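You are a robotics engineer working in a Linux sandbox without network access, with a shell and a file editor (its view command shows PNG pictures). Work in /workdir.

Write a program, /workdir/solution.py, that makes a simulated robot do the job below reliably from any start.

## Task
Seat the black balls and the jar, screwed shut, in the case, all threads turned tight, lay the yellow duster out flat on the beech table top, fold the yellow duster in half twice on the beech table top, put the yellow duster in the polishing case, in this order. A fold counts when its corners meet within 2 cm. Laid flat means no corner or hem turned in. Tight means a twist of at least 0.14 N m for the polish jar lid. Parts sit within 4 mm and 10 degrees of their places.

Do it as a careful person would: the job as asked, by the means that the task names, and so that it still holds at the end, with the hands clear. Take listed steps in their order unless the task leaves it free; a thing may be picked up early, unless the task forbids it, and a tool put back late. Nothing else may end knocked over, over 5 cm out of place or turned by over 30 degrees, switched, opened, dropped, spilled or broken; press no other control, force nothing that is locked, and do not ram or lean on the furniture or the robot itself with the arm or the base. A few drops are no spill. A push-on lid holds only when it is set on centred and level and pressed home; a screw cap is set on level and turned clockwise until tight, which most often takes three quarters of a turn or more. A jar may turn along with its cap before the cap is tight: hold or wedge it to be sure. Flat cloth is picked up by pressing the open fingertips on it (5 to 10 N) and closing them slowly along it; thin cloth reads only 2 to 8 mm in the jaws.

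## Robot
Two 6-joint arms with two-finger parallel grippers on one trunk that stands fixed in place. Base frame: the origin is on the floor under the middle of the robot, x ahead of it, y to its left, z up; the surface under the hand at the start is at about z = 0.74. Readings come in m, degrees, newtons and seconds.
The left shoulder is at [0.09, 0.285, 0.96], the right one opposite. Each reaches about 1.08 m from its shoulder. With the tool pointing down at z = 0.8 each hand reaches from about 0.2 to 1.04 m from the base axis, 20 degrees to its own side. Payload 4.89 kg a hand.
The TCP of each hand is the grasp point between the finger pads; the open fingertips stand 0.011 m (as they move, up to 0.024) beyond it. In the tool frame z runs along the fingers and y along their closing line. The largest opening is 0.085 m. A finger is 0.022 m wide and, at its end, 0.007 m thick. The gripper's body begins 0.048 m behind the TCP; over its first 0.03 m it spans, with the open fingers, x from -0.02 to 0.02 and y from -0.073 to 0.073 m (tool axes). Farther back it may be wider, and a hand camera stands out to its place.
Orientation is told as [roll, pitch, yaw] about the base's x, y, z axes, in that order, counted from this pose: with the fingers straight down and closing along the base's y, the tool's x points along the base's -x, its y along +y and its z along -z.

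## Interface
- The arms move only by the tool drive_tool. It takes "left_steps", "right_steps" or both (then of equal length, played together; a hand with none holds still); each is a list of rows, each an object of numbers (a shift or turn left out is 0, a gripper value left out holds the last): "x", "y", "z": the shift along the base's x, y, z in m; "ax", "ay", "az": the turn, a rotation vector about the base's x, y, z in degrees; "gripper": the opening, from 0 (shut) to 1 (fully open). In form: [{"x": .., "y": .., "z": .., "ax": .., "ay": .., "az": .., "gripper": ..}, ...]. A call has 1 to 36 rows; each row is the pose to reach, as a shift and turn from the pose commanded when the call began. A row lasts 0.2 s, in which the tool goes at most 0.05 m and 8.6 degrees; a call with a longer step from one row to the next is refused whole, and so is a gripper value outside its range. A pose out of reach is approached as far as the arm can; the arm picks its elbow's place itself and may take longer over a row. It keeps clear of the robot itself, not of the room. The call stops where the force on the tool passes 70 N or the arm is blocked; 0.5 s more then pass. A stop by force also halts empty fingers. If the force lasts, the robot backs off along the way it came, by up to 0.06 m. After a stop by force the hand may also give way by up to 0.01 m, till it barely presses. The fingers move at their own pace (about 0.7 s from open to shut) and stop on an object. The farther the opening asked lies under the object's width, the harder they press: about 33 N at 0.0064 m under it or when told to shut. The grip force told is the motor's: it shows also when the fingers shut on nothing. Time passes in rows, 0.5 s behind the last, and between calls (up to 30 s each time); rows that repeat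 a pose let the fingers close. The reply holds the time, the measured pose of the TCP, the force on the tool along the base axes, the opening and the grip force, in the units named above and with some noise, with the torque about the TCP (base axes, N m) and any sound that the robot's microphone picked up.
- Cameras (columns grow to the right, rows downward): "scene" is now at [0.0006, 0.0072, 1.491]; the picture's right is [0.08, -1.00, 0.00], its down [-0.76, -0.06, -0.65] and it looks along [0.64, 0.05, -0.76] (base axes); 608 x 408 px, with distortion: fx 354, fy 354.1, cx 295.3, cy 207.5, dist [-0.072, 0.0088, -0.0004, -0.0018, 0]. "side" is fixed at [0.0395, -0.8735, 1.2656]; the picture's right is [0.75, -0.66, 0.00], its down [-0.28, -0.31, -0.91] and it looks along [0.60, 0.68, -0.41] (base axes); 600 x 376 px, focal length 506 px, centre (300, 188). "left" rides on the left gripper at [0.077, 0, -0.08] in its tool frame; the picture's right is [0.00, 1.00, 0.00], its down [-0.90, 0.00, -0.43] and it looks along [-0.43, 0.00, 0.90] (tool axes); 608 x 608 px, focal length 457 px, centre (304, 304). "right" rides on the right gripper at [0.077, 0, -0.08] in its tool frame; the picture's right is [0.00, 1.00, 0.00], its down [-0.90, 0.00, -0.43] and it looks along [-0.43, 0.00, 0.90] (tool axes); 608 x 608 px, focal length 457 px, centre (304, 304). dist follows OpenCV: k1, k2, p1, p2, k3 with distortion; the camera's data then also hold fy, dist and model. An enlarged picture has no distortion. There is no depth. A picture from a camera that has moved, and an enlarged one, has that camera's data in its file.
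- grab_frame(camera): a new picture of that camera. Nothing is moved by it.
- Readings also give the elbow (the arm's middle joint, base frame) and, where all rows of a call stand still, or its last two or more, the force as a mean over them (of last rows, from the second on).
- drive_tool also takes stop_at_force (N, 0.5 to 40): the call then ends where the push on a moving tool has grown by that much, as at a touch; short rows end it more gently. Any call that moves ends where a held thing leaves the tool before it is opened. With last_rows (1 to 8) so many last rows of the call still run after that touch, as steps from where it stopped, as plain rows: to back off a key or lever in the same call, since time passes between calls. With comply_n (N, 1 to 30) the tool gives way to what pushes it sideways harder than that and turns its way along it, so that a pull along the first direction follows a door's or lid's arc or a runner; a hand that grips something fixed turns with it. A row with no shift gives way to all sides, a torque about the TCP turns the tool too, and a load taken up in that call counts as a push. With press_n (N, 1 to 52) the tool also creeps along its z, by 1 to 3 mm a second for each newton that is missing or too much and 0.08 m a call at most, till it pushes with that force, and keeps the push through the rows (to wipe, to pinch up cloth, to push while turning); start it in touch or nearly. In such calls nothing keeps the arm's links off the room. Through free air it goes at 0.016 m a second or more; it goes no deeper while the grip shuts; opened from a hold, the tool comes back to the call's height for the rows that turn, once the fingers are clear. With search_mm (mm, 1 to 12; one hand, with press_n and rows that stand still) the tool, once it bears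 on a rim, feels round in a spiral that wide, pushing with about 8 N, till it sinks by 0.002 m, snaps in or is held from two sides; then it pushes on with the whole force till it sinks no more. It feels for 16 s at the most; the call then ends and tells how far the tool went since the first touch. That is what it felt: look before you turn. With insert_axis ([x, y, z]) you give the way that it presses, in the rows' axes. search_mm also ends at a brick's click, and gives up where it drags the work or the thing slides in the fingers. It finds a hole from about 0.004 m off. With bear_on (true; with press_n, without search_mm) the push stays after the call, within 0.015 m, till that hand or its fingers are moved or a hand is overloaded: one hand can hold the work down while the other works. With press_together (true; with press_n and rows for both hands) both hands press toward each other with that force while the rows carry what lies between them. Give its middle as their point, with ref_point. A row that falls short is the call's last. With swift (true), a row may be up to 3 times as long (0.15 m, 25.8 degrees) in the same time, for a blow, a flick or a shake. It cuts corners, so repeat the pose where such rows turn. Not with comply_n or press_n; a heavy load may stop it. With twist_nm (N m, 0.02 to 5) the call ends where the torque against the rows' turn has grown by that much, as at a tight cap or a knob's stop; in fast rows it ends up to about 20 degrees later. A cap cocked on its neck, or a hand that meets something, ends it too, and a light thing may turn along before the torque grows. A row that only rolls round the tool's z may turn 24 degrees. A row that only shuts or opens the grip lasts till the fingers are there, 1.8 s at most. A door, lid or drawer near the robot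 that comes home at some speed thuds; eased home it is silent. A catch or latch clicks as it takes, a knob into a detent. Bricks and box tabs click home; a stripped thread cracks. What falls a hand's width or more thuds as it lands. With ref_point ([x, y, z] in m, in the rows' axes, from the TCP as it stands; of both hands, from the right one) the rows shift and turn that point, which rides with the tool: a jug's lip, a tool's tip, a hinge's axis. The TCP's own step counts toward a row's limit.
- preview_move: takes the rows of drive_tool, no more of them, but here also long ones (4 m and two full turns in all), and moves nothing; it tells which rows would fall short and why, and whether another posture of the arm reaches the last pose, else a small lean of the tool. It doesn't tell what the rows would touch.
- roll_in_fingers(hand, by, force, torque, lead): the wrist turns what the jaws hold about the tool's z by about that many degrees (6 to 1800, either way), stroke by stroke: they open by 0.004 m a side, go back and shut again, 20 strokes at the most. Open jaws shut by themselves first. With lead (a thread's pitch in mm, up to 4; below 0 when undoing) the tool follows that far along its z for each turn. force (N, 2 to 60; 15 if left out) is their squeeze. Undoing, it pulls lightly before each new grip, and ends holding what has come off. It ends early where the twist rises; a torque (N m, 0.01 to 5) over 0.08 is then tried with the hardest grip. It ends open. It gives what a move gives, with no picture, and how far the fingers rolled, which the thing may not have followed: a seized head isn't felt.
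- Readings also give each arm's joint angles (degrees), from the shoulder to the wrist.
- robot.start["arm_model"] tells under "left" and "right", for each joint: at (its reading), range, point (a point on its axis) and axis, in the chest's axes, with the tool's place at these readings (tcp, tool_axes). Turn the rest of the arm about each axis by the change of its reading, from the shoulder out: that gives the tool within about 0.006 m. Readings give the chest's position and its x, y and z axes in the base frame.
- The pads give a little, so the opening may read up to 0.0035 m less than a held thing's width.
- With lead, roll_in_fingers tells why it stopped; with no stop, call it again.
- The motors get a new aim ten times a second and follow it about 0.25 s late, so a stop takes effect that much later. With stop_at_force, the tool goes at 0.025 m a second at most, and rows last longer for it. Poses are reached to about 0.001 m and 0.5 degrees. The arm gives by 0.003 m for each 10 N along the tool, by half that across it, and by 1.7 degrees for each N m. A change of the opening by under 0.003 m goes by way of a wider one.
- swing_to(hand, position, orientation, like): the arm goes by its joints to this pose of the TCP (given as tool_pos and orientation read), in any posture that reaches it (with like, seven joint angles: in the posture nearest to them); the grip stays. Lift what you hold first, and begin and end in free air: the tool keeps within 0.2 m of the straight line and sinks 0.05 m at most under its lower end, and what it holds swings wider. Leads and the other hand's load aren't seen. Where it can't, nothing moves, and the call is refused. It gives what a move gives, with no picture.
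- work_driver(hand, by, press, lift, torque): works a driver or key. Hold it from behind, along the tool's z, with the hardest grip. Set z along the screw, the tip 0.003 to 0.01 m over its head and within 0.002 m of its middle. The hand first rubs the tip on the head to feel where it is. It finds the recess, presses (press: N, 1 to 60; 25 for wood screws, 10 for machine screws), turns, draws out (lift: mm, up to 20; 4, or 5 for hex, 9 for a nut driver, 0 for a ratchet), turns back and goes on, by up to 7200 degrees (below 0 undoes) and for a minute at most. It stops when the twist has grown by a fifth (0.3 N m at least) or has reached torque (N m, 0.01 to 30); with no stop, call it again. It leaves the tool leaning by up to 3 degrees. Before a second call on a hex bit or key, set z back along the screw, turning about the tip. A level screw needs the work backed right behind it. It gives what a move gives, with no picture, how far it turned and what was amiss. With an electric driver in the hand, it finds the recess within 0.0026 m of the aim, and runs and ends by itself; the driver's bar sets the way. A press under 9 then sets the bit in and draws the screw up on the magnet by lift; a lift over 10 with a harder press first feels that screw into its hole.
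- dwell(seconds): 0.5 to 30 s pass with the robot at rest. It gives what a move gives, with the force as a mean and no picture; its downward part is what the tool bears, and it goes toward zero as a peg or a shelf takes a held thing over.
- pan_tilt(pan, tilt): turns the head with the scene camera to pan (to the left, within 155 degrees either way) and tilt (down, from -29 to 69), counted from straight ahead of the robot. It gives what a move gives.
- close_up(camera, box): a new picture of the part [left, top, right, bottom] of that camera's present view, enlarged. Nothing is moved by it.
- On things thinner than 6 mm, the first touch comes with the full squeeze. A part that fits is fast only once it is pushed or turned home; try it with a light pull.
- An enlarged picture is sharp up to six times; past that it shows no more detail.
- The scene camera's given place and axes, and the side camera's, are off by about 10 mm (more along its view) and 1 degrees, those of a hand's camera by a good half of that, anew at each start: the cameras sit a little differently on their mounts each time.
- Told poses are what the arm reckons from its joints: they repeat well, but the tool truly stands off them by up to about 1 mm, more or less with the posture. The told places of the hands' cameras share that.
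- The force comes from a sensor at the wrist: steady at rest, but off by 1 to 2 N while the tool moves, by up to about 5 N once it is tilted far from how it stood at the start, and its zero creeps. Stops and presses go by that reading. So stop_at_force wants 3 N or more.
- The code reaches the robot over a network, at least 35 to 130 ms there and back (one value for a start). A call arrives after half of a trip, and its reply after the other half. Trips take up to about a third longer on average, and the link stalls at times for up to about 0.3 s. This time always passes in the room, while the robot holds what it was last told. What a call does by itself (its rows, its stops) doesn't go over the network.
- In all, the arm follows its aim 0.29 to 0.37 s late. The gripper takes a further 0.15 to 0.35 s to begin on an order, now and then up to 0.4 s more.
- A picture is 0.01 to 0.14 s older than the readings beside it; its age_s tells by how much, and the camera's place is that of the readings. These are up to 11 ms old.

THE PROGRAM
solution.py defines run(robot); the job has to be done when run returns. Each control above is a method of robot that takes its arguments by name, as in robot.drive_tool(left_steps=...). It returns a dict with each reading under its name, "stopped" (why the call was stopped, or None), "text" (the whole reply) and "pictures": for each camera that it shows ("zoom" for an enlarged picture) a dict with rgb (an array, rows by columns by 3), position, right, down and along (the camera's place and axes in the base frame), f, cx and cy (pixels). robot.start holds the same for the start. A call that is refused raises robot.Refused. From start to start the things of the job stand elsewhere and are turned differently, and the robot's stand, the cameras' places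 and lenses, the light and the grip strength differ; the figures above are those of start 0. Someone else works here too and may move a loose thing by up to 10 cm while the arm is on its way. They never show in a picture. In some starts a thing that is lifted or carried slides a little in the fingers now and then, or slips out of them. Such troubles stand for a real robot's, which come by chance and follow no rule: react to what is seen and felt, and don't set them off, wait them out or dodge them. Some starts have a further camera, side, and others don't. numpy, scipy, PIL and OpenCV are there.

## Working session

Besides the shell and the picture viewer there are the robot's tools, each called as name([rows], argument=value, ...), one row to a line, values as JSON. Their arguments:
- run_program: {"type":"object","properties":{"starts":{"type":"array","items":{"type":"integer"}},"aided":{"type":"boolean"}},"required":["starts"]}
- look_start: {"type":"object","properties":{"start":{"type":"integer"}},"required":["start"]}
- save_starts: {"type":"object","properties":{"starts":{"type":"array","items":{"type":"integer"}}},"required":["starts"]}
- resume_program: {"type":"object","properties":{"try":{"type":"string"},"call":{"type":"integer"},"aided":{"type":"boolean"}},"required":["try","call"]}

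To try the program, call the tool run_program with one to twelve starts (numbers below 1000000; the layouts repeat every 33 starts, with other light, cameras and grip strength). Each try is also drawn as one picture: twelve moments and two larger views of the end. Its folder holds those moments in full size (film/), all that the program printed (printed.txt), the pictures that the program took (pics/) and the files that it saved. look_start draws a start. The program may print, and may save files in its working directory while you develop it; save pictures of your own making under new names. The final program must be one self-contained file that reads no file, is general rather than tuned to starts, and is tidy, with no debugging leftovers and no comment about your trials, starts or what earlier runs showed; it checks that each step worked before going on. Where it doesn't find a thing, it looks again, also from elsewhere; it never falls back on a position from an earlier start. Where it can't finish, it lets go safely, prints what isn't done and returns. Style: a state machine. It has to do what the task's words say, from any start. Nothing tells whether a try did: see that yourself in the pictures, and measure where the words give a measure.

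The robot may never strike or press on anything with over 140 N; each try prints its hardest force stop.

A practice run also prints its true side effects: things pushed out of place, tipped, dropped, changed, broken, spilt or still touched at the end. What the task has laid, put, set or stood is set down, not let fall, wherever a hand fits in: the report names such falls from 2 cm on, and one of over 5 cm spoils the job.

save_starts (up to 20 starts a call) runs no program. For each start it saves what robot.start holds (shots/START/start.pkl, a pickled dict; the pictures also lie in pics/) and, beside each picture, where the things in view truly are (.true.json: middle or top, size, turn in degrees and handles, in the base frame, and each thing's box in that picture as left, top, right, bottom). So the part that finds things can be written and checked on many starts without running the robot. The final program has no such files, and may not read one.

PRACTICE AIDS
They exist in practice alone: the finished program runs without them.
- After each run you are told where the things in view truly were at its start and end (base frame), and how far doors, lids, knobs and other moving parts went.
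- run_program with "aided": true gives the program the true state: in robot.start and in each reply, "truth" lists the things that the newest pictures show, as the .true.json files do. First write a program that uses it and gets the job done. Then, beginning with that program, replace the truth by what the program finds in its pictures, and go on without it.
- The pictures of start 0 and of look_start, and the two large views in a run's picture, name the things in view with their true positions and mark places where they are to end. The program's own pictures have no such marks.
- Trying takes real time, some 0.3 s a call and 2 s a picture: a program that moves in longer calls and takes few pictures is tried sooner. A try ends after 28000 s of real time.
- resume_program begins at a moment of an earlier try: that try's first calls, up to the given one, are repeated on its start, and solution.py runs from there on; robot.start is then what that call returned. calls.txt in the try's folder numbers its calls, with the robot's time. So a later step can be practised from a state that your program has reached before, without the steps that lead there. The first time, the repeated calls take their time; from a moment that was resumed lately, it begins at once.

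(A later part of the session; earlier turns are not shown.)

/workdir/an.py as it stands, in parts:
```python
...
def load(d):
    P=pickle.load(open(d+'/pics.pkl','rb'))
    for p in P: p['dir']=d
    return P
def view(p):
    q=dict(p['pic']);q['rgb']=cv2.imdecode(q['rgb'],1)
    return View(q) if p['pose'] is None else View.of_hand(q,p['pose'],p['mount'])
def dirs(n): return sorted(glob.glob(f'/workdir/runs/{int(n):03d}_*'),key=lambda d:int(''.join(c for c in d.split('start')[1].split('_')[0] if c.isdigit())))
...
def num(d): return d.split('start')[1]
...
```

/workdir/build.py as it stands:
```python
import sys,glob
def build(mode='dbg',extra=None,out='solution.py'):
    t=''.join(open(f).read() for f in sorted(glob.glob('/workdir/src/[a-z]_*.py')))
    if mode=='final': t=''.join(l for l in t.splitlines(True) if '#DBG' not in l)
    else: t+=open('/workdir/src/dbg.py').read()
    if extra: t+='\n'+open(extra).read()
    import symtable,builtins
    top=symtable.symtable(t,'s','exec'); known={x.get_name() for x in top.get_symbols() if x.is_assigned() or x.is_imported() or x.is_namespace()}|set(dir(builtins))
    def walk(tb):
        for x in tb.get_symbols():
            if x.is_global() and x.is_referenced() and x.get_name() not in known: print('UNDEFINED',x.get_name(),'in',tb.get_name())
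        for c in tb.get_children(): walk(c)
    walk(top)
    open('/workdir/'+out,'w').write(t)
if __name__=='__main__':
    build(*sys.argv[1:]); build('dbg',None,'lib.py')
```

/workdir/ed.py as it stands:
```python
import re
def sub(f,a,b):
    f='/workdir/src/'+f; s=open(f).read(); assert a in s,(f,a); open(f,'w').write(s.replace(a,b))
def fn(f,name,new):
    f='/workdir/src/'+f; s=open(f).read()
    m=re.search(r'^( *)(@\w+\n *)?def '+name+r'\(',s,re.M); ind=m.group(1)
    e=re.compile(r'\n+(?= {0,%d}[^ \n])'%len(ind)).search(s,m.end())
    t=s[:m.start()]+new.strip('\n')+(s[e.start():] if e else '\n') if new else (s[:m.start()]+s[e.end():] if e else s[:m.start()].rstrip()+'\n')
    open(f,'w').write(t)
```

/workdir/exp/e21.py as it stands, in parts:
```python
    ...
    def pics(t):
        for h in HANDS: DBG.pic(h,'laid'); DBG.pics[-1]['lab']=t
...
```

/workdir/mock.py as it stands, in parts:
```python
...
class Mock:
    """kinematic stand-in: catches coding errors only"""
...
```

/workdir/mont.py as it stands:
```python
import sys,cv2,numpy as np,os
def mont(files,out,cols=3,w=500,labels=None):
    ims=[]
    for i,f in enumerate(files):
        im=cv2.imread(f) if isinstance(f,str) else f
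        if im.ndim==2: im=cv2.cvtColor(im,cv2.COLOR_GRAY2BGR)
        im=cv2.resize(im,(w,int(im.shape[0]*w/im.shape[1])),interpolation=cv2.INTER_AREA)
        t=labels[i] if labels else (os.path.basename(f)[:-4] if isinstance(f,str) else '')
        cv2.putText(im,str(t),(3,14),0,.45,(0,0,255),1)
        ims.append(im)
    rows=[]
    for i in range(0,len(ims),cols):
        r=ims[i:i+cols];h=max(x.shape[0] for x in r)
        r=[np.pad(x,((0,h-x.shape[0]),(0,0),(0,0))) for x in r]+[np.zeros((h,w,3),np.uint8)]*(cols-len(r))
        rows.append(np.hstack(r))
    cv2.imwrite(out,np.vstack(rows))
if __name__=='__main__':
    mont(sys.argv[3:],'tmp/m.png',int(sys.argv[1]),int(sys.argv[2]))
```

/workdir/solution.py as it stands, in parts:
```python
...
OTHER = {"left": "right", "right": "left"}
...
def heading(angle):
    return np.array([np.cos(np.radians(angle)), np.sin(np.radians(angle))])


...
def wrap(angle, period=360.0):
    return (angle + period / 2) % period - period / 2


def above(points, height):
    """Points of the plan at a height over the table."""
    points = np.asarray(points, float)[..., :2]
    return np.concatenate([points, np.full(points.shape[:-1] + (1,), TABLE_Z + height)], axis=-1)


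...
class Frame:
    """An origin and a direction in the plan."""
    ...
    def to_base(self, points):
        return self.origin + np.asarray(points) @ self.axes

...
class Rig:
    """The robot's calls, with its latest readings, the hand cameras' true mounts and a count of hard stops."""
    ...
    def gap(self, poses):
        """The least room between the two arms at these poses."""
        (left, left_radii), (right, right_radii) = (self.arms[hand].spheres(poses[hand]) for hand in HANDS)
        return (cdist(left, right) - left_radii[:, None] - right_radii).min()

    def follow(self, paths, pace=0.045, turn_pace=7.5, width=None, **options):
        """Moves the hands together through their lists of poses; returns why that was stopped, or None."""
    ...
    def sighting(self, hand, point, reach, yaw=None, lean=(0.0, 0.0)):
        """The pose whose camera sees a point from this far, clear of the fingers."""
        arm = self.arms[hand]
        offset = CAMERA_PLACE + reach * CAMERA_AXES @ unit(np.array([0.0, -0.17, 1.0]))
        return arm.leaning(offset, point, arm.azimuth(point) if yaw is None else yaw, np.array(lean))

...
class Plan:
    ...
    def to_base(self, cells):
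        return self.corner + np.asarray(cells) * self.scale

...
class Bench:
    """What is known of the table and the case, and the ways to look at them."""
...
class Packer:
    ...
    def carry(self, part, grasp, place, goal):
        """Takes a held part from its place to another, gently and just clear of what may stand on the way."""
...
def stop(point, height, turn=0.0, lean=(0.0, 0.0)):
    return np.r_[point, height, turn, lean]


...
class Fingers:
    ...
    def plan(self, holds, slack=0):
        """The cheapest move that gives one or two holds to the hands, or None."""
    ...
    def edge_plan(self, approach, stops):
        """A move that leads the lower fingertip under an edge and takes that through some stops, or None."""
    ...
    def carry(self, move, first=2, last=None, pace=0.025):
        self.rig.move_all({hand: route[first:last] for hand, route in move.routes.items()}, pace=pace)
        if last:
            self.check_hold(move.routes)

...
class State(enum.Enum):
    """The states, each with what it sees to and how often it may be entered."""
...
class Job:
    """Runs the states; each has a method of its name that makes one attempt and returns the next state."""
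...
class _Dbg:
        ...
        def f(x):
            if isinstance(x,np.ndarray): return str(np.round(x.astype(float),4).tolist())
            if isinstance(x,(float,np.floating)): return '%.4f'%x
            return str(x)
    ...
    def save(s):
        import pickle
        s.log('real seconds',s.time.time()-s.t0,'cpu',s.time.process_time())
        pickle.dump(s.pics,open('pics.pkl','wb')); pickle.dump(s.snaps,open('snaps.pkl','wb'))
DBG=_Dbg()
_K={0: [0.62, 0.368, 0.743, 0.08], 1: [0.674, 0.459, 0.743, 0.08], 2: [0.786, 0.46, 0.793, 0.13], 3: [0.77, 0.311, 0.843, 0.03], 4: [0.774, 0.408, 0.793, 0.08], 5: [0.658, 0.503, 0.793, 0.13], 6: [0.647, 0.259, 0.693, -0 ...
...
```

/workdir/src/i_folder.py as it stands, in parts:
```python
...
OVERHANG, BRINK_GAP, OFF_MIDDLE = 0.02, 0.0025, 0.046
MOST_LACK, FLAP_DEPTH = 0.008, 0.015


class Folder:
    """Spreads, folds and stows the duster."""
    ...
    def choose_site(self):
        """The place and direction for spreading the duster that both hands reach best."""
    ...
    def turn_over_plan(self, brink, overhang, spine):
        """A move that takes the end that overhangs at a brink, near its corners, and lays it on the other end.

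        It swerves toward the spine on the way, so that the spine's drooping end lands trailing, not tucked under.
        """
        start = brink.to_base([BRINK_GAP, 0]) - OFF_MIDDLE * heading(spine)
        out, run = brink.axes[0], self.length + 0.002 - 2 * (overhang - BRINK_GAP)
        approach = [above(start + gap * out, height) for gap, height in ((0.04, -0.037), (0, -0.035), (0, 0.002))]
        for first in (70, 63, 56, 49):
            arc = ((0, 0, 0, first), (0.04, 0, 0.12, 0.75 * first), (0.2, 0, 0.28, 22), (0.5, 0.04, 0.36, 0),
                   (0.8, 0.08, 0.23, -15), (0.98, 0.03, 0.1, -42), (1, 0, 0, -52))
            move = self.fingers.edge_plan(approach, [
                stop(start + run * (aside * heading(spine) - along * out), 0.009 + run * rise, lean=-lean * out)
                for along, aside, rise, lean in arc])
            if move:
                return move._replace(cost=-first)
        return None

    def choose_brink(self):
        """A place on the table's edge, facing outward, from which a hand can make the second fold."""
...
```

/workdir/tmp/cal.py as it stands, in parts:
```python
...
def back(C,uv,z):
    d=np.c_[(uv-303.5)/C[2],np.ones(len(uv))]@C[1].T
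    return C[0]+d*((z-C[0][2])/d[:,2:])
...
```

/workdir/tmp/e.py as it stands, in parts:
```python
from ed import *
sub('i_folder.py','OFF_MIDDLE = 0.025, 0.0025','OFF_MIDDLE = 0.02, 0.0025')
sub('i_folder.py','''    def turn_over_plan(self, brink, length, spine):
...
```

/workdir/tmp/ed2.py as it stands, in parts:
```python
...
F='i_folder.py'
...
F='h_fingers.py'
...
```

```bash
cd /workdir && cat > tmp/x.py <<'E'
from an import *
ims=[];lab=[]
for n in (59,60,61,62):
    d=dirs(n)[0]
    P=[p for p in load(d) if p['tag']=='zoom'][:5]
    for p in P: ims.append(view(p).rgb[...,::-1].copy()); lab.append('%d #%d'%(n,p['n']))
mont(ims,'tmp/m.png',5,370,lab)
E
python3 - < tmp/x.py
```

```text
Traceback (most recent call last):
  File "<stdin>", line 7, in <module>
  File "/workdir/mont.py", line 16, in mont
    cv2.imwrite(out,np.vstack(rows))
                    ~~~~~~~~~^^^^^^
ValueError: need at least one array to concatenate
```

View /workdir/tmp/m.png

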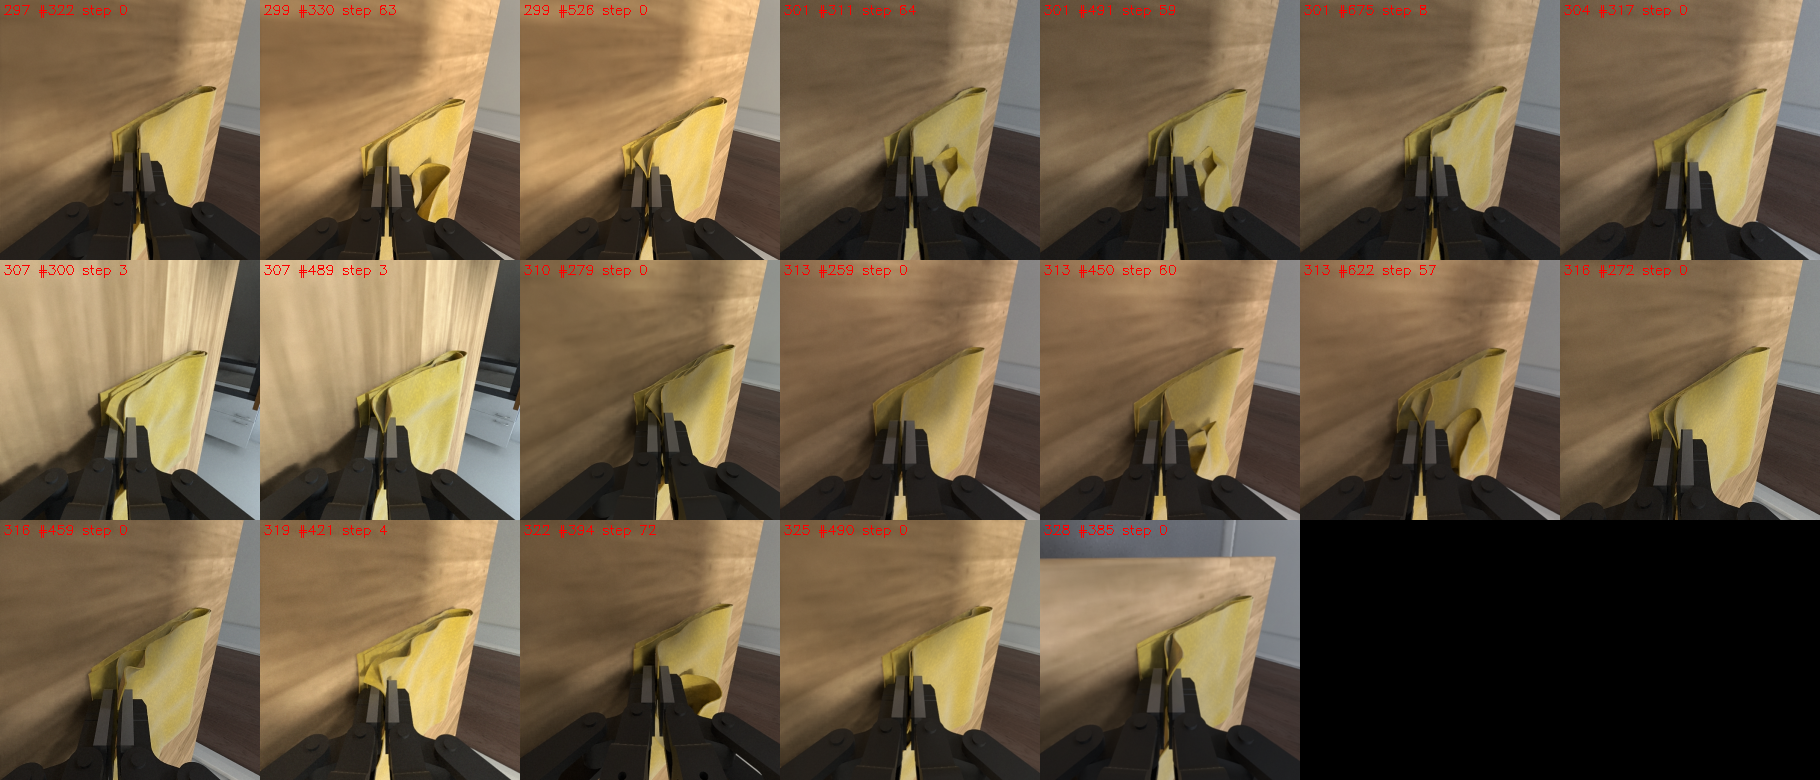

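```bash
cd /workdir && cat > tmp/x.py <<'E'
from an import *
ims=[];lab=[]
for n in range(50,67):
  for d in dirs(n)[:1]:
    if not os.path.exists(d+'/pics.pkl'): print(n,'none'); continue
    A=load(d); print(n,num(d),Counter(p['tag'] for p in A))
    P=[p for p in A if p['tag']=='zoom']
    if len(P)==5:
      for p in P: ims.append(view(p).rgb[...,::-1].copy()); lab.append('%d #%d'%(n,p['n']))
if ims: mont(ims[-15:],'tmp/m.png',5,370,lab[-15:])
E
python3 - < tmp/x.py; df -h /workdir | tail -1
```

```text
50 182 Counter({'': 2, 'duster': 2, 'laid': 1})
51 182 Counter({'': 2, 'duster': 2, 'laid': 1})
52 182 Counter({'': 2, 'duster': 2, 'laid': 1})
53 182 Counter({'laid': 6, 'zoom': 5, '': 2, 'duster': 2, 'x': 1})
54 182 Counter({'': 2, 'duster': 2, 'laid': 1})
55 182 Counter({'': 2, 'duster': 2, 'laid': 1})
56 150 Counter({'': 3, 'find fallen jar': 1})
57 150 Counter({'righting': 6, 'find fallen jar': 2, '': 1, 'case': 1})
58 198 Counter({'duster': 25, '': 15, 'case': 7, 'find ball': 3, 'hover ball': 2, 'held ball': 2, 'brought ball': 2, 'find jar': 1, 'hover jar': 1, 'held jar': 1, 'brought jar': 1, 'find lid': 1, 'hover lid': 1, 'held lid': 1, 'brought lid': 1, 'side': 1, 'laid': 1})
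59 220 Counter({'duster': 2})
60 220 Counter({'duster': 2, 'laid': 1})
61 220 Counter({'duster': 2})
62 208 Counter({'': 6, 'duster': 3})
63 208 Counter({'': 4, 'duster': 2})
64 208 Counter({'': 2, 'duster': 1})
65 208 Counter({'': 2, 'duster': 1})
66 208 Counter({'': 2, 'duster': 1})
/dev/vda        252G   14G   68G  17% /
```

View /workdir/tmp/m.png

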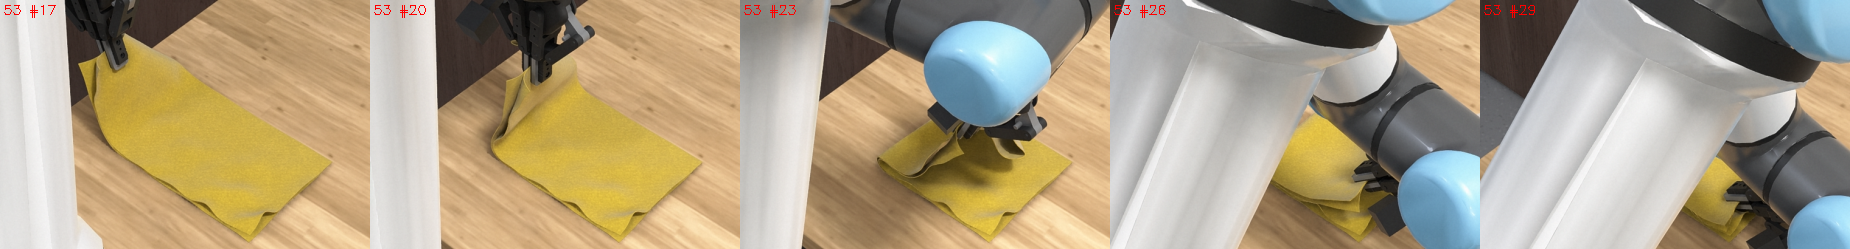

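```bash
cd /workdir && cat > tmp/x.py <<'E'
from ed import sub
sub('i_folder.py','''            arc = ((0, 0, 0, first), (0.04, 0, 0.12, 0.75 * first), (0.2, 0, 0.28, 22), (0.5, 0.04, 0.36, 0),
                   (0.8, 0.08, 0.23, -15), (0.98, 0.03, 0.1, -42), (1, 0, 0, -52))
            move = self.fingers.edge_plan(approach, [
                stop(start + run * (aside * heading(spine) - along * out), 0.009 + run * rise, lean=-lean * out)
                for along, aside, rise, lean in arc])
''','''            move = self.fingers.edge_plan(approach, [
                stop(start + run * (aside * heading(spine) - along * out), 0.009 + run * rise, sense * turn, -lean * out)
                for along, aside, rise, turn, lean in ((0, 0, 0, 0, first), (0.04, 0, 0.12, 0, 0.75 * first), *ARC)])
''')
sub('i_folder.py','''        for first in (70, 63, 56, 49):
''','''        sense = np.sign(wrap(spine - brink.angle))
        for first in (70, 63, 56, 49):
''')
sub('i_folder.py','''MOST_LACK, FLAP_DEPTH = 0.008, 0.015
''','''MOST_LACK, FLAP_DEPTH = 0.008, 0.015
ARC = ((0.2, 0, 0.28, 0, 22), (0.5, 0.04, 0.36, 0, 0), (0.8, 0.08, 0.23, 0, -15), (0.98, 0.03, 0.1, 0, -42),
       (1, 0, 0, 0, -52))
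''')
E
python3 - < tmp/x.py
cat > exp/arcs.py <<'E'
END=((.98,.03,.1,0,-42),(1,0,0,0,-52))
ARCS=[ARC,
 ((.2,0,.28,0,15),(.5,0,.38,0,-15),(.8,.08,.23,0,-20))+END,
 ((.2,0,.28,0,22),(.5,0,.38,0,0),(.72,.02,.3,0,-20),(.83,.1,.2,0,-22),(.98,.04,.09,0,-42),END[1]),
 ((.2,-.03,.28,0,22),(.5,-.03,.37,0,-5),(.8,.08,.23,0,-17))+END,
 ((.2,0,.28,12,22),(.5,.02,.36,22,0),(.8,.08,.23,-5,-15))+END,
 ((.2,0,.24,0,20),(.5,.02,.28,0,-8),(.8,.08,.19,0,-22),(.98,.03,.08,0,-42),END[1])]
BACK=((.2,.05,.26,0,22),(.5,0,.38,0,10),(.8,0,.28,0,-18),(.98,0,.11,0,-45),END[1])
def run(robot):
    job=Job(robot); DBG.rig=rig=job.rig; DBG.on=True; f=job.folder; F=f.fingers; last=[]; done=[]
    def hook(j,s):
        if s is State.SPREAD and (done or rig.readings['time']>750): raise SystemExit
    DBG.hook=hook; plan=f.turn_over_plan; carry=F.carry; clamp=F.clamp
    def plan2(*a): last[:]=a; return plan(*a)
    def mk(arc):
        global ARC
        ARC=arc; return plan(*last)
    def carry2(move,first=2,last_=None,**k):
        if first!=3: return carry(move,first,**k)
        done.append(1); hand=next(iter(move.routes)); o=OTHER[hand]; br,_,spine=last; out=br.axes[0]
        spot=br.origin-.19*out+.04*heading(spine); M=[mk(a) for a in ARCS]; back=mk(BACK); eye=None
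        for reach in (.7,.76,.82):
            e=rig.sighting(o,above(spot,0),reach,br.angle+12,14*heading(br.angle+12))
            if e is not None and min(rig.gap({hand:p,o:e}) for p in move.routes[hand])>.02: eye=e; break
        print('eye',eye)
        if eye is not None: rig.follow({o:[eye]})
        def shot(lab):
            if eye is not None: DBG.zoom(spot,o,.15,lab)
        k0=int(rig.readings['time']*10)%6; order=[(k0+i)%6 for i in range(18)]
        for i,v in enumerate(order):
            if M[v] is None or back is None: print('no plan',v); continue
            R=M[v].routes[hand]
            for a,z in ([(3,8),(8,10),(10,11),(11,12),(12,13),(13,None)] if 6<=i<12 else [(3,None)]):
                rig.move(hand,*R[a:z],pace=.02); shot(f'{i} V{v} {z}')
            DBG.pic(hand,'laid'); DBG.pics[-1]['lab']=f'{i} V{v}'
            if i<17: rig.move(hand,*back.routes[hand][:2:-1],pace=.025); shot(f'{i} V{v} back')
    f.turn_over_plan=plan2; F.carry=carry2
    try: job.run()
    except SystemExit: print('CUT')
    finally: DBG.save()
E
python3 build.py dbg exp/arcs.py; cat mock.py | head -40; cat > tmp/j2.py <<'E'
import sys; sys.path.insert(0,'/workdir')
import solution as S
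from solution import *
from mock import Mock
for s in (0,31,17,23,13,20,6,3,2,4,16):
    k=S._K[s]; ang=0; tb=Frame(k[2:],ang); cs=tb.to_base([-.03,-.315])
    rig=Rig(Mock(s));b=Bench(rig);f=Folder(b);b.table=tb;b.half=np.array([.287,.595]);b.case=Frame(cs,ang);rig.facing=ang
    f.site=f.choose_site(); f.length=.295; f.spines=[0]; S.ARC=ARCS[0]; br=f.choose_brink(); spine=0; M=[]
    for a in ARCS+[BACK]: S.ARC=a; M.append(f.turn_over_plan(br,.02,0))
    spot=br.origin-.19*br.axes[0]+.04*heading(spine); o=[]
    for reach in (.7,.76,.82):
        e=rig.sighting('right',above(spot,0),reach,br.angle+12,14*heading(br.angle+12))
        o.append(None if e is None else (e.round(2).tolist(),round(min(rig.gap({'left':p,'right':e}) for p in M[0].routes['left']),3)))
    print(s,br.origin.round(2),[m and m.cost for m in M],o[0],o[2] and o[2][1])
E
python3 - < tmp/j2.py
```

```text
import pickle,numpy as np,sys
from scipy.spatial.transform import Rotation as R
class Mock:
    """kinematic stand-in: catches coding errors only"""
    class Refused(Exception): pass
    def __init__(s,n):
        s.start=pickle.load(open(f'/workdir/shots/{n}/start.pkl','rb')); s.r={k:v for k,v in s.start.items() if k!='pictures'}
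    def rep(s): return dict(s.r,stopped=None,text='')
    def dwell(s,seconds): s.r['time']+=seconds+.5; return s.rep()
    def grab_frame(s,camera): return dict(pictures={camera:s.start['pictures'][camera]},text='')
    def drive_tool(s,**k):
        import json; json.dumps(k)
        for h in('left','right'):
            rows=k.get(h+'_steps')
            if not rows: continue
            A=np.array([[r.get(c,0) for c in('x','y','z','ax','ay','az')] for r in [{}]+rows]); n=len(rows); assert n<=36
            assert np.linalg.norm(np.diff(A[:,:3],axis=0),axis=1).max()<.05
            Q=R.from_rotvec(A[:,3:],degrees=True); assert np.degrees((Q[1:]*Q[:-1].inv()).magnitude()).max()<8.6
            s.r[h+'_tool_pos']=list(s.r[h+'_tool_pos']+A[-1,:3]); s.r[h+'_orientation']=list((Q[-1]*R.from_euler('xyz',s.r[h+'_orientation'],degrees=True)).as_euler('xyz',degrees=True))
            if 'gripper' in rows[-1]: s.r[h+'_width']=max(.002,rows[-1]['gripper']*.085)
        s.r['time']+=.2*n+.7
        return s.rep()
0 [0.64 0.68] [-70, -70, -70, -70, -70, -70, -70] ([0.66, 0.15, 1.24, 102.0, 5.05, 22.67], np.float64(0.188)) 0.306
31 [0.76 0.72] [-63, -63, -63, -63, -63, -63, -63] ([0.72, 0.16, 1.21, 102.0, 11.04, 28.02], np.float64(0.179)) 0.296
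17 [0.54 0.62] [-70, -70, -70, -70, -70, -70, -70] ([0.6, 0.14, 1.27, 102.0, 0.88, 18.35], np.float64(0.197)) 0.309
23 [0.64 0.77] [-70, -70, -70, -70, -70, -70, -70] ([0.64, 0.22, 1.22, 102.0, 7.01, 26.25], np.float64(0.189)) 0.304
13 [0.79 0.48] [-70, -70, -70, -70, -70, -70, -70] ([0.77, -0.04, 1.25, 102.0, 8.56, 21.73], np.float64(0.181)) 0.3
20 [0.73 0.72] [-70, -70, -70, -70, -70, -70, -70] ([0.71, 0.17, 1.22, 102.0, 9.41, 26.82], np.float64(0.183)) 0.3
6 [0.59 0.57] [-70, -70, -70, -70, -70, -70, -70] ([0.63, 0.08, 1.26, 102.0, 2.57, 19.52], np.float64(0.192)) 0.307
3 [0.74 0.62] [-70, -70, -70, -70, -70, -70, -70] ([0.72, 0.09, 1.23, 102.0, 8.81, 24.59], np.float64(0.184)) 0.3
2 [0.69 0.72] [-70, -70, -70, -70, -70, -70, -70] ([0.68, 0.18, 1.22, 102.0, 7.75, 25.63], np.float64(0.186)) 0.3
4 [0.69 0.68] [-70, -70, -70, -70, -70, -70, -70] ([0.69, 0.14, 1.24, 102.0, 6.72, 23.86], np.float64(0.186)) 0.304
16 [0.64 0.52] [-70, -70, -70, -70, -70, -70, -70] ([0.68, 0.04, 1.26, 102.0, 2.98, 19.11], np.float64(0.191)) 0.304
```

```bash
cd /workdir && sed -i 's/br.angle+12/br.angle+20/g; s/(.7,.76,.82)/(.62,.7,.8)/' exp/arcs.py tmp/j2.py && python3 build.py dbg exp/arcs.py && python3 - < tmp/j2.py | cut -c50-
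```

```text
 ([0.68, 0.2, 1.18, 110.0, 4.5, 23.63], np.float64(0.116)) 0.29
] ([0.75, 0.21, 1.15, 110.0, 10.56, 28.92], np.float64(0.106)) 0.279
] ([0.61, 0.18, 1.2, 110.0, 0.26, 19.36], np.float64(0.129)) 0.294
] ([0.66, 0.27, 1.16, 110.0, 6.37, 27.28], np.float64(0.116)) 0.284
] ([0.79, 0.01, 1.18, 110.0, 8.32, 22.34], np.float64(0.106)) 0.281
] ([0.72, 0.21, 1.15, 110.0, 10.27, 29.19], np.float64(0.105)) 0.279
 ([0.66, 0.13, 1.2, 110.0, 0.69, 18.98], np.float64(0.127)) 0.292
 ([0.74, 0.13, 1.17, 110.0, 8.4, 25.41], np.float64(0.109)) 0.283
 ([0.69, 0.22, 1.15, 110.0, 8.53, 28.07], np.float64(0.112)) 0.283
 ([0.71, 0.19, 1.17, 110.0, 6.22, 24.77], np.float64(0.113)) 0.288
] ([0.71, 0.09, 1.2, 110.0, 1.1, 18.57], np.float64(0.126)) 0.288
```

run_program(starts=[330,331,333,336,338,343,346,347,350,353,355,361], aided=true)

```text
start 330: the program ran to its end; ended at 774 s after 362 calls; force stops 0; side effects: none; picture: runs/070_start330/film.png
truly, at the start (base frame, m): polish jar middle [0.613, -0.039, 0.763], turned 111.0 degrees; black ball middle [0.483, -0.157, 0.746], turned -74.0 degrees; polish jar lid middle [0.529, -0.025, 0.746], turned -83.0 degrees; yellow duster middle [0.62, 0.368, 0.761], its own corners [[0.603, 0.38, 0.742], [0.622, 0.273, 0.741], [0.582, 0.435, 0.767], [0.62, 0.469, 0.741]], 19% lying open; beech table top top [0.743, 0.08, 0.74], turned 90.0 degrees; polishing case top [0.679, -0.235, 0.745], turned -90.0 degrees; ball rest middle [0.517, -0.318, 0.744], turned 0.0 degrees; polishing case middle [0.713, -0.235, 0.75], turned -90.0 degrees
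truly, at the end (base frame, m): polish jar middle [0.805, -0.234, 0.767], turned 88.0 degrees; polish jar lid middle [0.805, -0.234, 0.788], turned 169.0 degrees; yellow duster middle [0.71, 0.131, 0.745], its own corners [[0.665, 0.025, 0.741], [0.74, 0.267, 0.741], [0.568, 0.219, 0.749], [0.678, -0.045, 0.741]], 56% lying open; beech table top top [0.743, 0.08, 0.74], turned 90.0 degrees; polishing case top [0.679, -0.234, 0.745], turned -90.0 degrees; ball rest middle [0.517, -0.318, 0.744], turned 0.0 degrees
truly, parts that move: light switch rocker turns from -7 (shut) to 7 (open) degrees: 7 at the start, 7 to 7 on the way, 7 at the end
Setback in laying the duster flat: the fingers have no hold of the duster
Setback in laying the duster flat: the fingers have no hold of the duster
Setback in laying the duster flat: the fingers have no hold of the duster
Setback in laying the duster flat: the fingers have no hold of the duster
CUT

start 331: the program ran to its end; ended at 751 s after 350 calls; force stops 0; side effects: none; picture: runs/070_start331/film.png
truly, at the start (base frame, m): polish jar middle [0.503, -0.173, 0.763], turned -91.0 degrees; black ball middle [0.511, -0.238, 0.751], turned -99.0 degrees; black ball middle [0.538, -0.333, 0.746], turned 11.0 degrees; polish jar lid middle [0.586, -0.031, 0.746], turned 66.0 degrees; yellow duster middle [0.674, 0.459, 0.762], its own corners [[0.671, 0.469, 0.741], [0.635, 0.357, 0.741], [0.63, 0.455, 0.789], [0.727, 0.56, 0.74]], 23% lying open; beech table top top [0.743, 0.08, 0.74], turned 90.0 degrees; polishing case top [0.679, -0.235, 0.745], turned -90.0 degrees; ball rest middle [0.507, -0.258, 0.744], turned -13.0 degrees; polishing case middle [0.713, -0.235, 0.75], turned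 -90.0 degrees
truly, at the end (base frame, m): polish jar middle [0.806, -0.235, 0.767], turned -152.0 degrees; black ball middle [0.806, -0.305, 0.762], turned -105.0 degrees; black ball middle [0.805, -0.165, 0.762], turned 10.0 degrees; polish jar lid middle [0.806, -0.235, 0.788], turned -39.0 degrees; yellow duster middle [0.623, 0.142, 0.745], its own corners [[0.698, 0.296, 0.743], [0.521, 0.28, 0.754], [0.483, 0.021, 0.741], [0.743, 0.043, 0.741]], 74% lying open; beech table top top [0.743, 0.08, 0.74], turned 90.0 degrees; polishing case top [0.68, -0.235, 0.745], turned -90.0 degrees; ball rest middle [0.508, -0.259, 0.744], turned -12.0 degrees
Setback in laying the duster flat: the fingers have no hold of the duster
Setback in laying the duster flat: the fingers have no hold of the duster
Setback in laying the duster flat: the fingers have no hold of the duster
CUT

start 333: the program ran to its end; ended at 909 s after 464 calls; force stops 0; side effects: none; picture: runs/070_start333/film.png
truly, at the start (base frame, m): polish jar middle [0.606, -0.455, 0.763], turned -111.0 degrees; black ball middle [0.71, -0.464, 0.746], turned 165.0 degrees; black ball middle [0.658, -0.037, 0.746], turned -55.0 degrees; polish jar lid middle [0.723, -0.019, 0.746], turned -124.0 degrees; yellow duster middle [0.77, 0.311, 0.76], its own corners [[0.752, 0.31, 0.745], [0.776, 0.208, 0.742], [0.724, 0.309, 0.802], [0.814, 0.446, 0.743]], 19% lying open; beech table top top [0.843, 0.03, 0.74], turned 90.0 degrees; polishing case top [0.779, -0.285, 0.745], turned -90.0 degrees; ball rest middle [0.617, -0.368, 0.744], turned 0.0 degrees
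truly, at the end (base frame, m): polish jar middle [0.906, -0.284, 0.767], turned -152.0 degrees; black ball middle [0.906, -0.215, 0.762], turned 172.0 degrees; polish jar lid middle [0.906, -0.284, 0.788], turned 137.0 degrees; yellow duster middle [0.729, 0.426, 0.745], its own corners [[0.666, 0.354, 0.747], [0.662, 0.352, 0.741], [0.662, 0.35, 0.741], [0.669, 0.355, 0.743]], 27% lying open; beech table top top [0.843, 0.03, 0.74], turned 90.0 degrees; polishing case top [0.78, -0.284, 0.745], turned -90.0 degrees; ball rest middle [0.617, -0.368, 0.744], turned 0.0 degrees; light switch rocker middle [1.134, 0.5, 1.143], turned to 7.0 degrees (shut -7.0, open 7.0)
truly, parts that move: light switch rocker turns from -7 (shut) to 7 (open) degrees: 7 at the start, 7 to 7 on the way, 7 at the end
eye [  0.73804923   0.13853059   1.16717438 109.06897972   8.54310172
  25.55834383]
CUT

start 336: the program ran to its end; ended at 1105 s after 519 calls; force stops 0; side effects: none; picture: runs/070_start336/film.png
truly, at the start (base frame, m): polish jar middle [0.471, -0.128, 0.763], turned -101.0 degrees; black ball middle [0.476, -0.289, 0.746], turned 142.0 degrees; black ball middle [0.468, -0.213, 0.746], turned -122.0 degrees; polish jar lid middle [0.5, -0.565, 0.746], turned 164.0 degrees; yellow duster middle [0.647, 0.259, 0.761], its own corners [[0.683, 0.24, 0.741], [0.658, 0.166, 0.741], [0.585, 0.265, 0.764], [0.681, 0.401, 0.741]], 23% lying open; beech table top top [0.693, -0.02, 0.74], turned 90.0 degrees; polishing case top [0.629, -0.335, 0.745], turned -90.0 degrees; ball rest middle [0.467, -0.418, 0.744], turned 0.0 degrees; polishing case middle [0.663, -0.335, 0.75], turned -90.0 degrees
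truly, at the end (base frame, m): polish jar middle [0.755, -0.335, 0.767], turned -151.0 degrees; black ball middle [0.756, -0.266, 0.762], turned 134.0 degrees; black ball middle [0.755, -0.405, 0.762], turned -139.0 degrees; polish jar lid middle [0.755, -0.335, 0.788], turned 123.0 degrees; yellow duster middle [0.581, 0.379, 0.745], its own corners [[0.521, 0.302, 0.742], [0.518, 0.307, 0.742], [0.517, 0.302, 0.741], [0.521, 0.306, 0.744]], 26% lying open; beech table top top [0.693, -0.02, 0.74], turned 90.0 degrees; polishing case top [0.629, -0.335, 0.745], turned -90.0 degrees; ball rest middle [0.467, -0.418, 0.744], turned 0.0 degrees; light switch rocker middle [0.984, 0.45, 1.143], turned to 7.0 degrees (shut -7.0, open 7.0); polishing case middle [0.663, -0.335, 0.75], turned -90.0 degrees
truly, parts that move: light switch rocker turns from -7 (shut) to 7 (open) degrees: 7 at the start, 7 to 7 on the way, 7 at the end
eye [  0.6542419    0.14008151   1.20004816 109.49258311   0.77111584
  19.06077416]
CUT

start 338: the program ran to its end; ended at 850 s after 441 calls; force stops 0; side effects: none; picture: runs/070_start338/film.png
truly, at the start (base frame, m): polish jar middle [0.677, -0.093, 0.763], turned -7.0 degrees; black ball middle [0.662, -0.535, 0.746], turned -171.0 degrees; black ball middle [0.652, 0.005, 0.746], turned -167.0 degrees; polish jar lid middle [0.631, -0.274, 0.746], turned -70.0 degrees; yellow duster middle [0.831, 0.384, 0.757], its own corners [[0.848, 0.395, 0.74], [0.814, 0.295, 0.741], [0.789, 0.41, 0.747], [0.83, 0.508, 0.741]], 21% lying open; beech table top top [0.843, 0.03, 0.74], turned 90.0 degrees; polishing case top [0.779, -0.285, 0.745], turned -90.0 degrees; ball rest middle [0.617, -0.368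, 0.744], turned 0.0 degrees
truly, at the end (base frame, m): polish jar middle [0.905, -0.287, 0.767], turned -32.0 degrees; black ball middle [0.906, -0.217, 0.762], turned -93.0 degrees; polish jar lid middle [0.905, -0.287, 0.788], turned -155.0 degrees; yellow duster middle [0.734, 0.43, 0.745], its own corners [[0.678, 0.358, 0.746], [0.67, 0.353, 0.744], [0.67, 0.351, 0.741], [0.676, 0.357, 0.747]], 26% lying open; beech table top top [0.843, 0.03, 0.74], turned 90.0 degrees; polishing case top [0.779, -0.287, 0.745], turned -90.0 degrees; ball rest middle [0.617, -0.368, 0.744], turned 0.0 degrees; light switch rocker middle [1.134, 0.5, 1.143], turned to 7.0 degrees (shut -7.0, open 7.0)
truly, parts that move: light switch rocker turns from -7 (shut) to 7 (open) degrees: 7 at the start, 7 to 7 on the way, 7 at the end
eye [  0.74483118   0.1401834    1.16822629 109.96987762   8.35852497
  25.46037844]
CUT

start 343: the program ran to its end; ended at 754 s after 352 calls; force stops 0; side effects: none; picture: runs/070_start343/film.png
truly, at the start (base frame, m): polish jar middle [0.72, -0.207, 0.763], turned 113.0 degrees; black ball middle [0.641, -0.527, 0.751], turned 15.0 degrees; black ball middle [0.79, -0.267, 0.746], turned -19.0 degrees; polish jar lid middle [0.771, -0.66, 0.746], turned -78.0 degrees; yellow duster middle [0.789, 0.256, 0.757], its own corners [[0.81, 0.269, 0.741], [0.827, 0.171, 0.741], [0.787, 0.301, 0.779], [0.759, 0.404, 0.744]], 24% lying open; beech table top top [0.893, -0.12, 0.74], turned 90.0 degrees; polishing case top [0.829, -0.435, 0.745], turned -90.0 degrees; ball rest middle [0.642, -0.547, 0.744], turned 4.0 degrees; polishing case middle [0.863, -0.435, 0.75], turned -90.0 degrees
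truly, at the end (base frame, m): polish jar middle [0.956, -0.435, 0.767], turned 88.0 degrees; black ball middle [0.956, -0.365, 0.762], turned 47.0 degrees; polish jar lid middle [0.956, -0.435, 0.788], turned -141.0 degrees; yellow duster middle [0.781, -0.006, 0.741], its own corners [[0.635, -0.155, 0.741], [0.924, -0.149, 0.741], [0.925, 0.148, 0.741], [0.638, 0.131, 0.757]], 98% lying open; beech table top top [0.893, -0.12, 0.74], turned 90.0 degrees; polishing case top [0.83, -0.434, 0.745], turned -90.0 degrees
truly, parts that move: light switch rocker turns from -7 (shut) to 7 (open) degrees: 7 at the start, 7 to 7 on the way, 7 at the end
Setback in laying the duster flat: the fingers have no hold of the duster
CUT

start 346: the program ran to its end; ended at 991 s after 507 calls; force stops 0; side effects: none; picture: runs/070_start346/film.png
truly, at the start (base frame, m): polish jar middle [0.594, -0.186, 0.763], turned 154.0 degrees; black ball middle [0.734, -0.556, 0.746], turned 55.0 degrees; black ball middle [0.482, -0.317, 0.746], turned -28.0 degrees; polish jar lid middle [0.514, -0.612, 0.746], turned 136.0 degrees; yellow duster middle [0.669, 0.233, 0.757], its own corners [[0.694, 0.211, 0.741], [0.669, 0.116, 0.752], [0.613, 0.269, 0.743], [0.712, 0.352, 0.742]], 24% lying open; beech table top top [0.743, -0.07, 0.74], turned 90.0 degrees; polishing case top [0.679, -0.385, 0.745], turned -90.0 degrees; polishing case middle [0.713, -0.385, 0.75], turned -90.0 degrees; ball rest middle [0.517, -0.468, 0.744], turned 0.0 degrees
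truly, at the end (base frame, m): polish jar middle [0.807, -0.384, 0.767], turned 149.0 degrees; black ball middle [0.808, -0.314, 0.762], turned 83.0 degrees; black ball middle [0.806, -0.455, 0.762], turned -27.0 degrees; polish jar lid middle [0.807, -0.384, 0.788], turned 100.0 degrees; yellow duster middle [0.633, 0.33, 0.745], its own corners [[0.571, 0.252, 0.741], [0.577, 0.26, 0.748], [0.574, 0.252, 0.747], [0.569, 0.254, 0.742]], 26% lying open; beech table top top [0.743, -0.07, 0.74], turned 90.0 degrees; polishing case top [0.681, -0.382, 0.745], turned -91.0 degrees; ball rest middle [0.517, -0.468, 0.744], turned 0.0 degrees; light switch rocker middle [1.033, 0.4, 1.143], turned to 7.0 degrees (shut -7.0, open 7.0); polishing case middle [0.715, -0.383, 0.75], turned -91.0 degrees
truly, parts that move: light switch rocker turns from -7 (shut) to 7 (open) degrees: 7 at the start, 7 to 7 on the way, 7 at the end
Setback in seating the jar: the jar is no longer where it was seen
eye [6.92871982e-01 8.32463384e-02 1.19678912e+00 1.10225656e+02
 2.48507850e+00 1.99442602e+01]
CUT

start 347: the program ran to its end; ended at 732 s after 399 calls; force stops 0; side effects: none; picture: runs/070_start347/film.png
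truly, at the start (base frame, m): polish jar middle [0.478, -0.107, 0.763], turned -27.0 degrees; black ball middle [0.58, -0.449, 0.746], turned 155.0 degrees; black ball middle [0.386, -0.229, 0.746], turned -108.0 degrees; polish jar lid middle [0.432, -0.193, 0.746], turned -94.0 degrees; yellow duster middle [0.577, 0.387, 0.759], its own corners [[0.575, 0.401, 0.741], [0.506, 0.304, 0.741], [0.671, 0.345, 0.741], [0.618, 0.496, 0.741]], 28% lying open; beech table top top [0.643, 0.03, 0.74], turned 90.0 degrees; polishing case top [0.579, -0.285, 0.745], turned -90.0 degrees; polishing case middle [0.613, -0.285, 0.75], turned -90.0 degrees; ball rest middle [0.417, -0.368, 0.744], turned 0.0 degrees
truly, at the end (base frame, m): polish jar middle [0.707, -0.285, 0.767], turned -31.0 degrees; black ball middle [0.706, -0.215, 0.762], turned 170.0 degrees; black ball middle [0.706, -0.355, 0.762], turned -124.0 degrees; polish jar lid middle [0.707, -0.285, 0.788], turned 172.0 degrees; yellow duster middle [0.532, 0.43, 0.745], its own corners [[0.478, 0.358, 0.744], [0.467, 0.357, 0.742], [0.465, 0.352, 0.741], [0.474, 0.357, 0.751]], 25% lying open; beech table top top [0.643, 0.03, 0.74], turned 90.0 degrees; polishing case top [0.58, -0.285, 0.745], turned -90.0 degrees; ball rest middle [0.417, -0.368, 0.744], turned 0.0 degrees; light switch rocker middle [0.934, 0.5, 1.143], turned to 7.0 degrees (shut -7.0, open 7.0); polishing case middle [0.614, -0.285, 0.75], turned -90.0 degrees
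truly, parts that move: light switch rocker turns from -7 (shut) to 7 (open) degrees: 7 at the start, 7 to 7 on the way, 7 at the end
eye [  0.61204266   0.18771561   1.19857157 110.20932634   0.18503712
  19.36595909]
CUT

start 350: the program ran to its end; ended at 861 s after 432 calls; force stops 0; side effects: none; picture: runs/070_start350/film.png
truly, at the start (base frame, m): polish jar middle [0.673, -0.099, 0.763], turned -171.0 degrees; black ball middle [0.765, -0.329, 0.746], turned 27.0 degrees; black ball middle [0.718, 0.086, 0.746], turned -131.0 degrees; polish jar lid middle [0.673, -0.18, 0.746], turned -36.0 degrees; yellow duster middle [0.851, 0.407, 0.759], its own corners [[0.865, 0.403, 0.741], [0.836, 0.302, 0.746], [0.847, 0.419, 0.797], [0.901, 0.54, 0.741]], 24% lying open; beech table top top [0.893, 0.13, 0.74], turned 90.0 degrees; polishing case top [0.829, -0.185, 0.745], turned -90.0 degrees; ball rest middle [0.667, -0.268, 0.744], turned 0.0 degrees; polishing case middle [0.863, -0.185, 0.75], turned -90.0 degrees
truly, at the end (base frame, m): polish jar middle [0.957, -0.184, 0.767], turned 148.0 degrees; black ball middle [0.957, -0.114, 0.762], turned 92.0 degrees; polish jar lid middle [0.957, -0.184, 0.788], turned -157.0 degrees; yellow duster middle [0.722, 0.53, 0.744], its own corners [[0.661, 0.455, 0.748], [0.667, 0.456, 0.743], [0.656, 0.453, 0.741], [0.655, 0.455, 0.741]], 26% lying open; beech table top top [0.893, 0.13, 0.74], turned 90.0 degrees; polishing case top [0.831, -0.184, 0.745], turned -90.0 degrees; ball rest middle [0.667, -0.268, 0.744], turned 0.0 degrees; light switch rocker middle [1.184, 0.6, 1.143], turned to 7.0 degrees (shut -7.0, open 7.0)
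truly, parts that move: light switch rocker turns from -7 (shut) to 7 (open) degrees: 7 at the start, 7 to 7 on the way, 7 at the end
eye [  0.71653688   0.21178778   1.14589594 110.06174651  10.16916556
  29.27040854]
CUT

start 353: the program ran to its end; ended at 849 s after 438 calls; force stops 0; side effects: none; picture: runs/070_start353/film.png
truly, at the start (base frame, m): polish jar middle [0.604, 0.068, 0.763], turned 24.0 degrees; black ball middle [0.507, -0.155, 0.746], turned 55.0 degrees; black ball middle [0.542, -0.125, 0.746], turned 145.0 degrees; polish jar lid middle [0.719, -0.307, 0.746], turned 140.0 degrees; yellow duster middle [0.611, 0.491, 0.758], its own corners [[0.615, 0.516, 0.741], [0.593, 0.4, 0.741], [0.579, 0.526, 0.755], [0.651, 0.606, 0.741]], 19% lying open; beech table top top [0.743, 0.18, 0.74], turned 90.0 degrees; polishing case top [0.679, -0.135, 0.745], turned -90.0 degrees; ball rest middle [0.517, -0.218, 0.744], turned 0.0 degrees; polishing case middle [0.713, -0.135, 0.75], turned -90.0 degrees
truly, at the end (base frame, m): polish jar middle [0.806, -0.134, 0.767], turned -32.0 degrees; black ball middle [0.806, -0.204, 0.762], turned -35.0 degrees; black ball middle [0.805, -0.065, 0.762], turned 128.0 degrees; polish jar lid middle [0.806, -0.134, 0.788], turned 75.0 degrees; yellow duster middle [0.637, 0.577, 0.746], its own corners [[0.579, 0.503, 0.743], [0.57, 0.501, 0.742], [0.571, 0.498, 0.741], [0.579, 0.505, 0.744]], 27% lying open; beech table top top [0.743, 0.18, 0.74], turned 90.0 degrees; polishing case top [0.68, -0.134, 0.745], turned -90.0 degrees; light switch rocker middle [1.034, 0.65, 1.143], turned to 7.0 degrees (shut -7.0, open 7.0); ball rest middle [0.517, -0.218, 0.744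], turned 0.0 degrees
truly, parts that move: light switch rocker turns from -7 (shut) to 7 (open) degrees: 7 at the start, 7 to 7 on the way, 7 at the end
eye [  0.65299428   0.2646501    1.15025438 110.16430025   7.53053346
  28.86820813]
CUT

start 355: the program ran to its end; ended at 751 s after 340 calls; force stops 0; side effects: none; picture: runs/070_start355/film.png
truly, at the start (base frame, m): polish jar middle [0.661, -0.321, 0.763], turned -50.0 degrees; black ball middle [0.784, -0.584, 0.746], turned 24.0 degrees; black ball middle [0.627, -0.415, 0.746], turned 43.0 degrees; polish jar lid middle [0.724, -0.525, 0.746], turned -69.0 degrees; yellow duster middle [0.857, 0.317, 0.758], its own corners [[0.868, 0.316, 0.74], [0.822, 0.235, 0.741], [0.933, 0.322, 0.776], [0.931, 0.443, 0.741]], 27% lying open; beech table top top [0.893, -0.02, 0.74], turned 90.0 degrees; polishing case top [0.829, -0.335, 0.745], turned -90.0 degrees; ball rest middle [0.667, -0.418, 0.744], turned 0.0 degrees
truly, at the end (base frame, m): polish jar middle [0.956, -0.337, 0.767], turned -32.0 degrees; black ball middle [0.956, -0.267, 0.762], turned 97.0 degrees; black ball middle [0.955, -0.407, 0.762], turned 47.0 degrees; polish jar lid middle [0.956, -0.337, 0.788], turned -140.0 degrees; yellow duster middle [0.791, 0.012, 0.742], its own corners [[0.923, 0.164, 0.743], [0.929, -0.128, 0.742], [0.644, -0.139, 0.743], [0.651, 0.15, 0.741]], 96% lying open; beech table top top [0.893, -0.02, 0.74], turned 90.0 degrees; polishing case top [0.83, -0.336, 0.745], turned -90.0 degrees; ball rest middle [0.667, -0.418, 0.744], turned 0.0 degrees
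truly, parts that move: light switch rocker turns from -7 (shut) to 7 (open) degrees: 7 at the start, 7 to 7 on the way, 7 at the end
CUT

start 361: the program ran to its end; ended at 756 s after 351 calls; force stops 0; side effects: none; picture: runs/070_start361/film.png
truly, at the start (base frame, m): polish jar middle [0.706, -0.131, 0.763], turned 15.0 degrees; black ball middle [0.685, -0.198, 0.746], turned -125.0 degrees; black ball middle [0.759, 0.073, 0.746], turned -46.0 degrees; polish jar lid middle [0.823, -0.358, 0.746], turned 70.0 degrees; yellow duster middle [0.896, 0.485, 0.76], its own corners [[0.929, 0.459, 0.741], [0.864, 0.374, 0.759], [0.867, 0.515, 0.79], [0.945, 0.629, 0.741]], 26% lying open; beech table top top [0.943, 0.13, 0.74], turned 90.0 degrees; polishing case top [0.879, -0.185, 0.745], turned -90.0 degrees; ball rest middle [0.717, -0.268, 0.744], turned 0.0 degrees
truly, at the end (base frame, m): polish jar middle [1.006, -0.185, 0.767], turned 28.0 degrees; black ball middle [1.007, -0.115, 0.762], turned -98.0 degrees; black ball middle [1.006, -0.255, 0.762], turned -76.0 degrees; polish jar lid middle [1.006, -0.185, 0.788], turned -7.0 degrees; yellow duster middle [0.827, 0.147, 0.745], its own corners [[0.721, 0.309, 0.741], [0.722, 0.033, 0.753], [0.911, -0.014, 0.741], [0.949, 0.277, 0.741]], 74% lying open; beech table top top [0.943, 0.13, 0.74], turned 90.0 degrees; polishing case top [0.88, -0.185, 0.745], turned -90.0 degrees; ball rest middle [0.717, -0.268, 0.744], turned 0.0 degrees
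truly, parts that move: light switch rocker turns from -7 (shut) to 7 (open) degrees: 7 at the start, 7 to 7 on the way, 7 at the end
CUT
```

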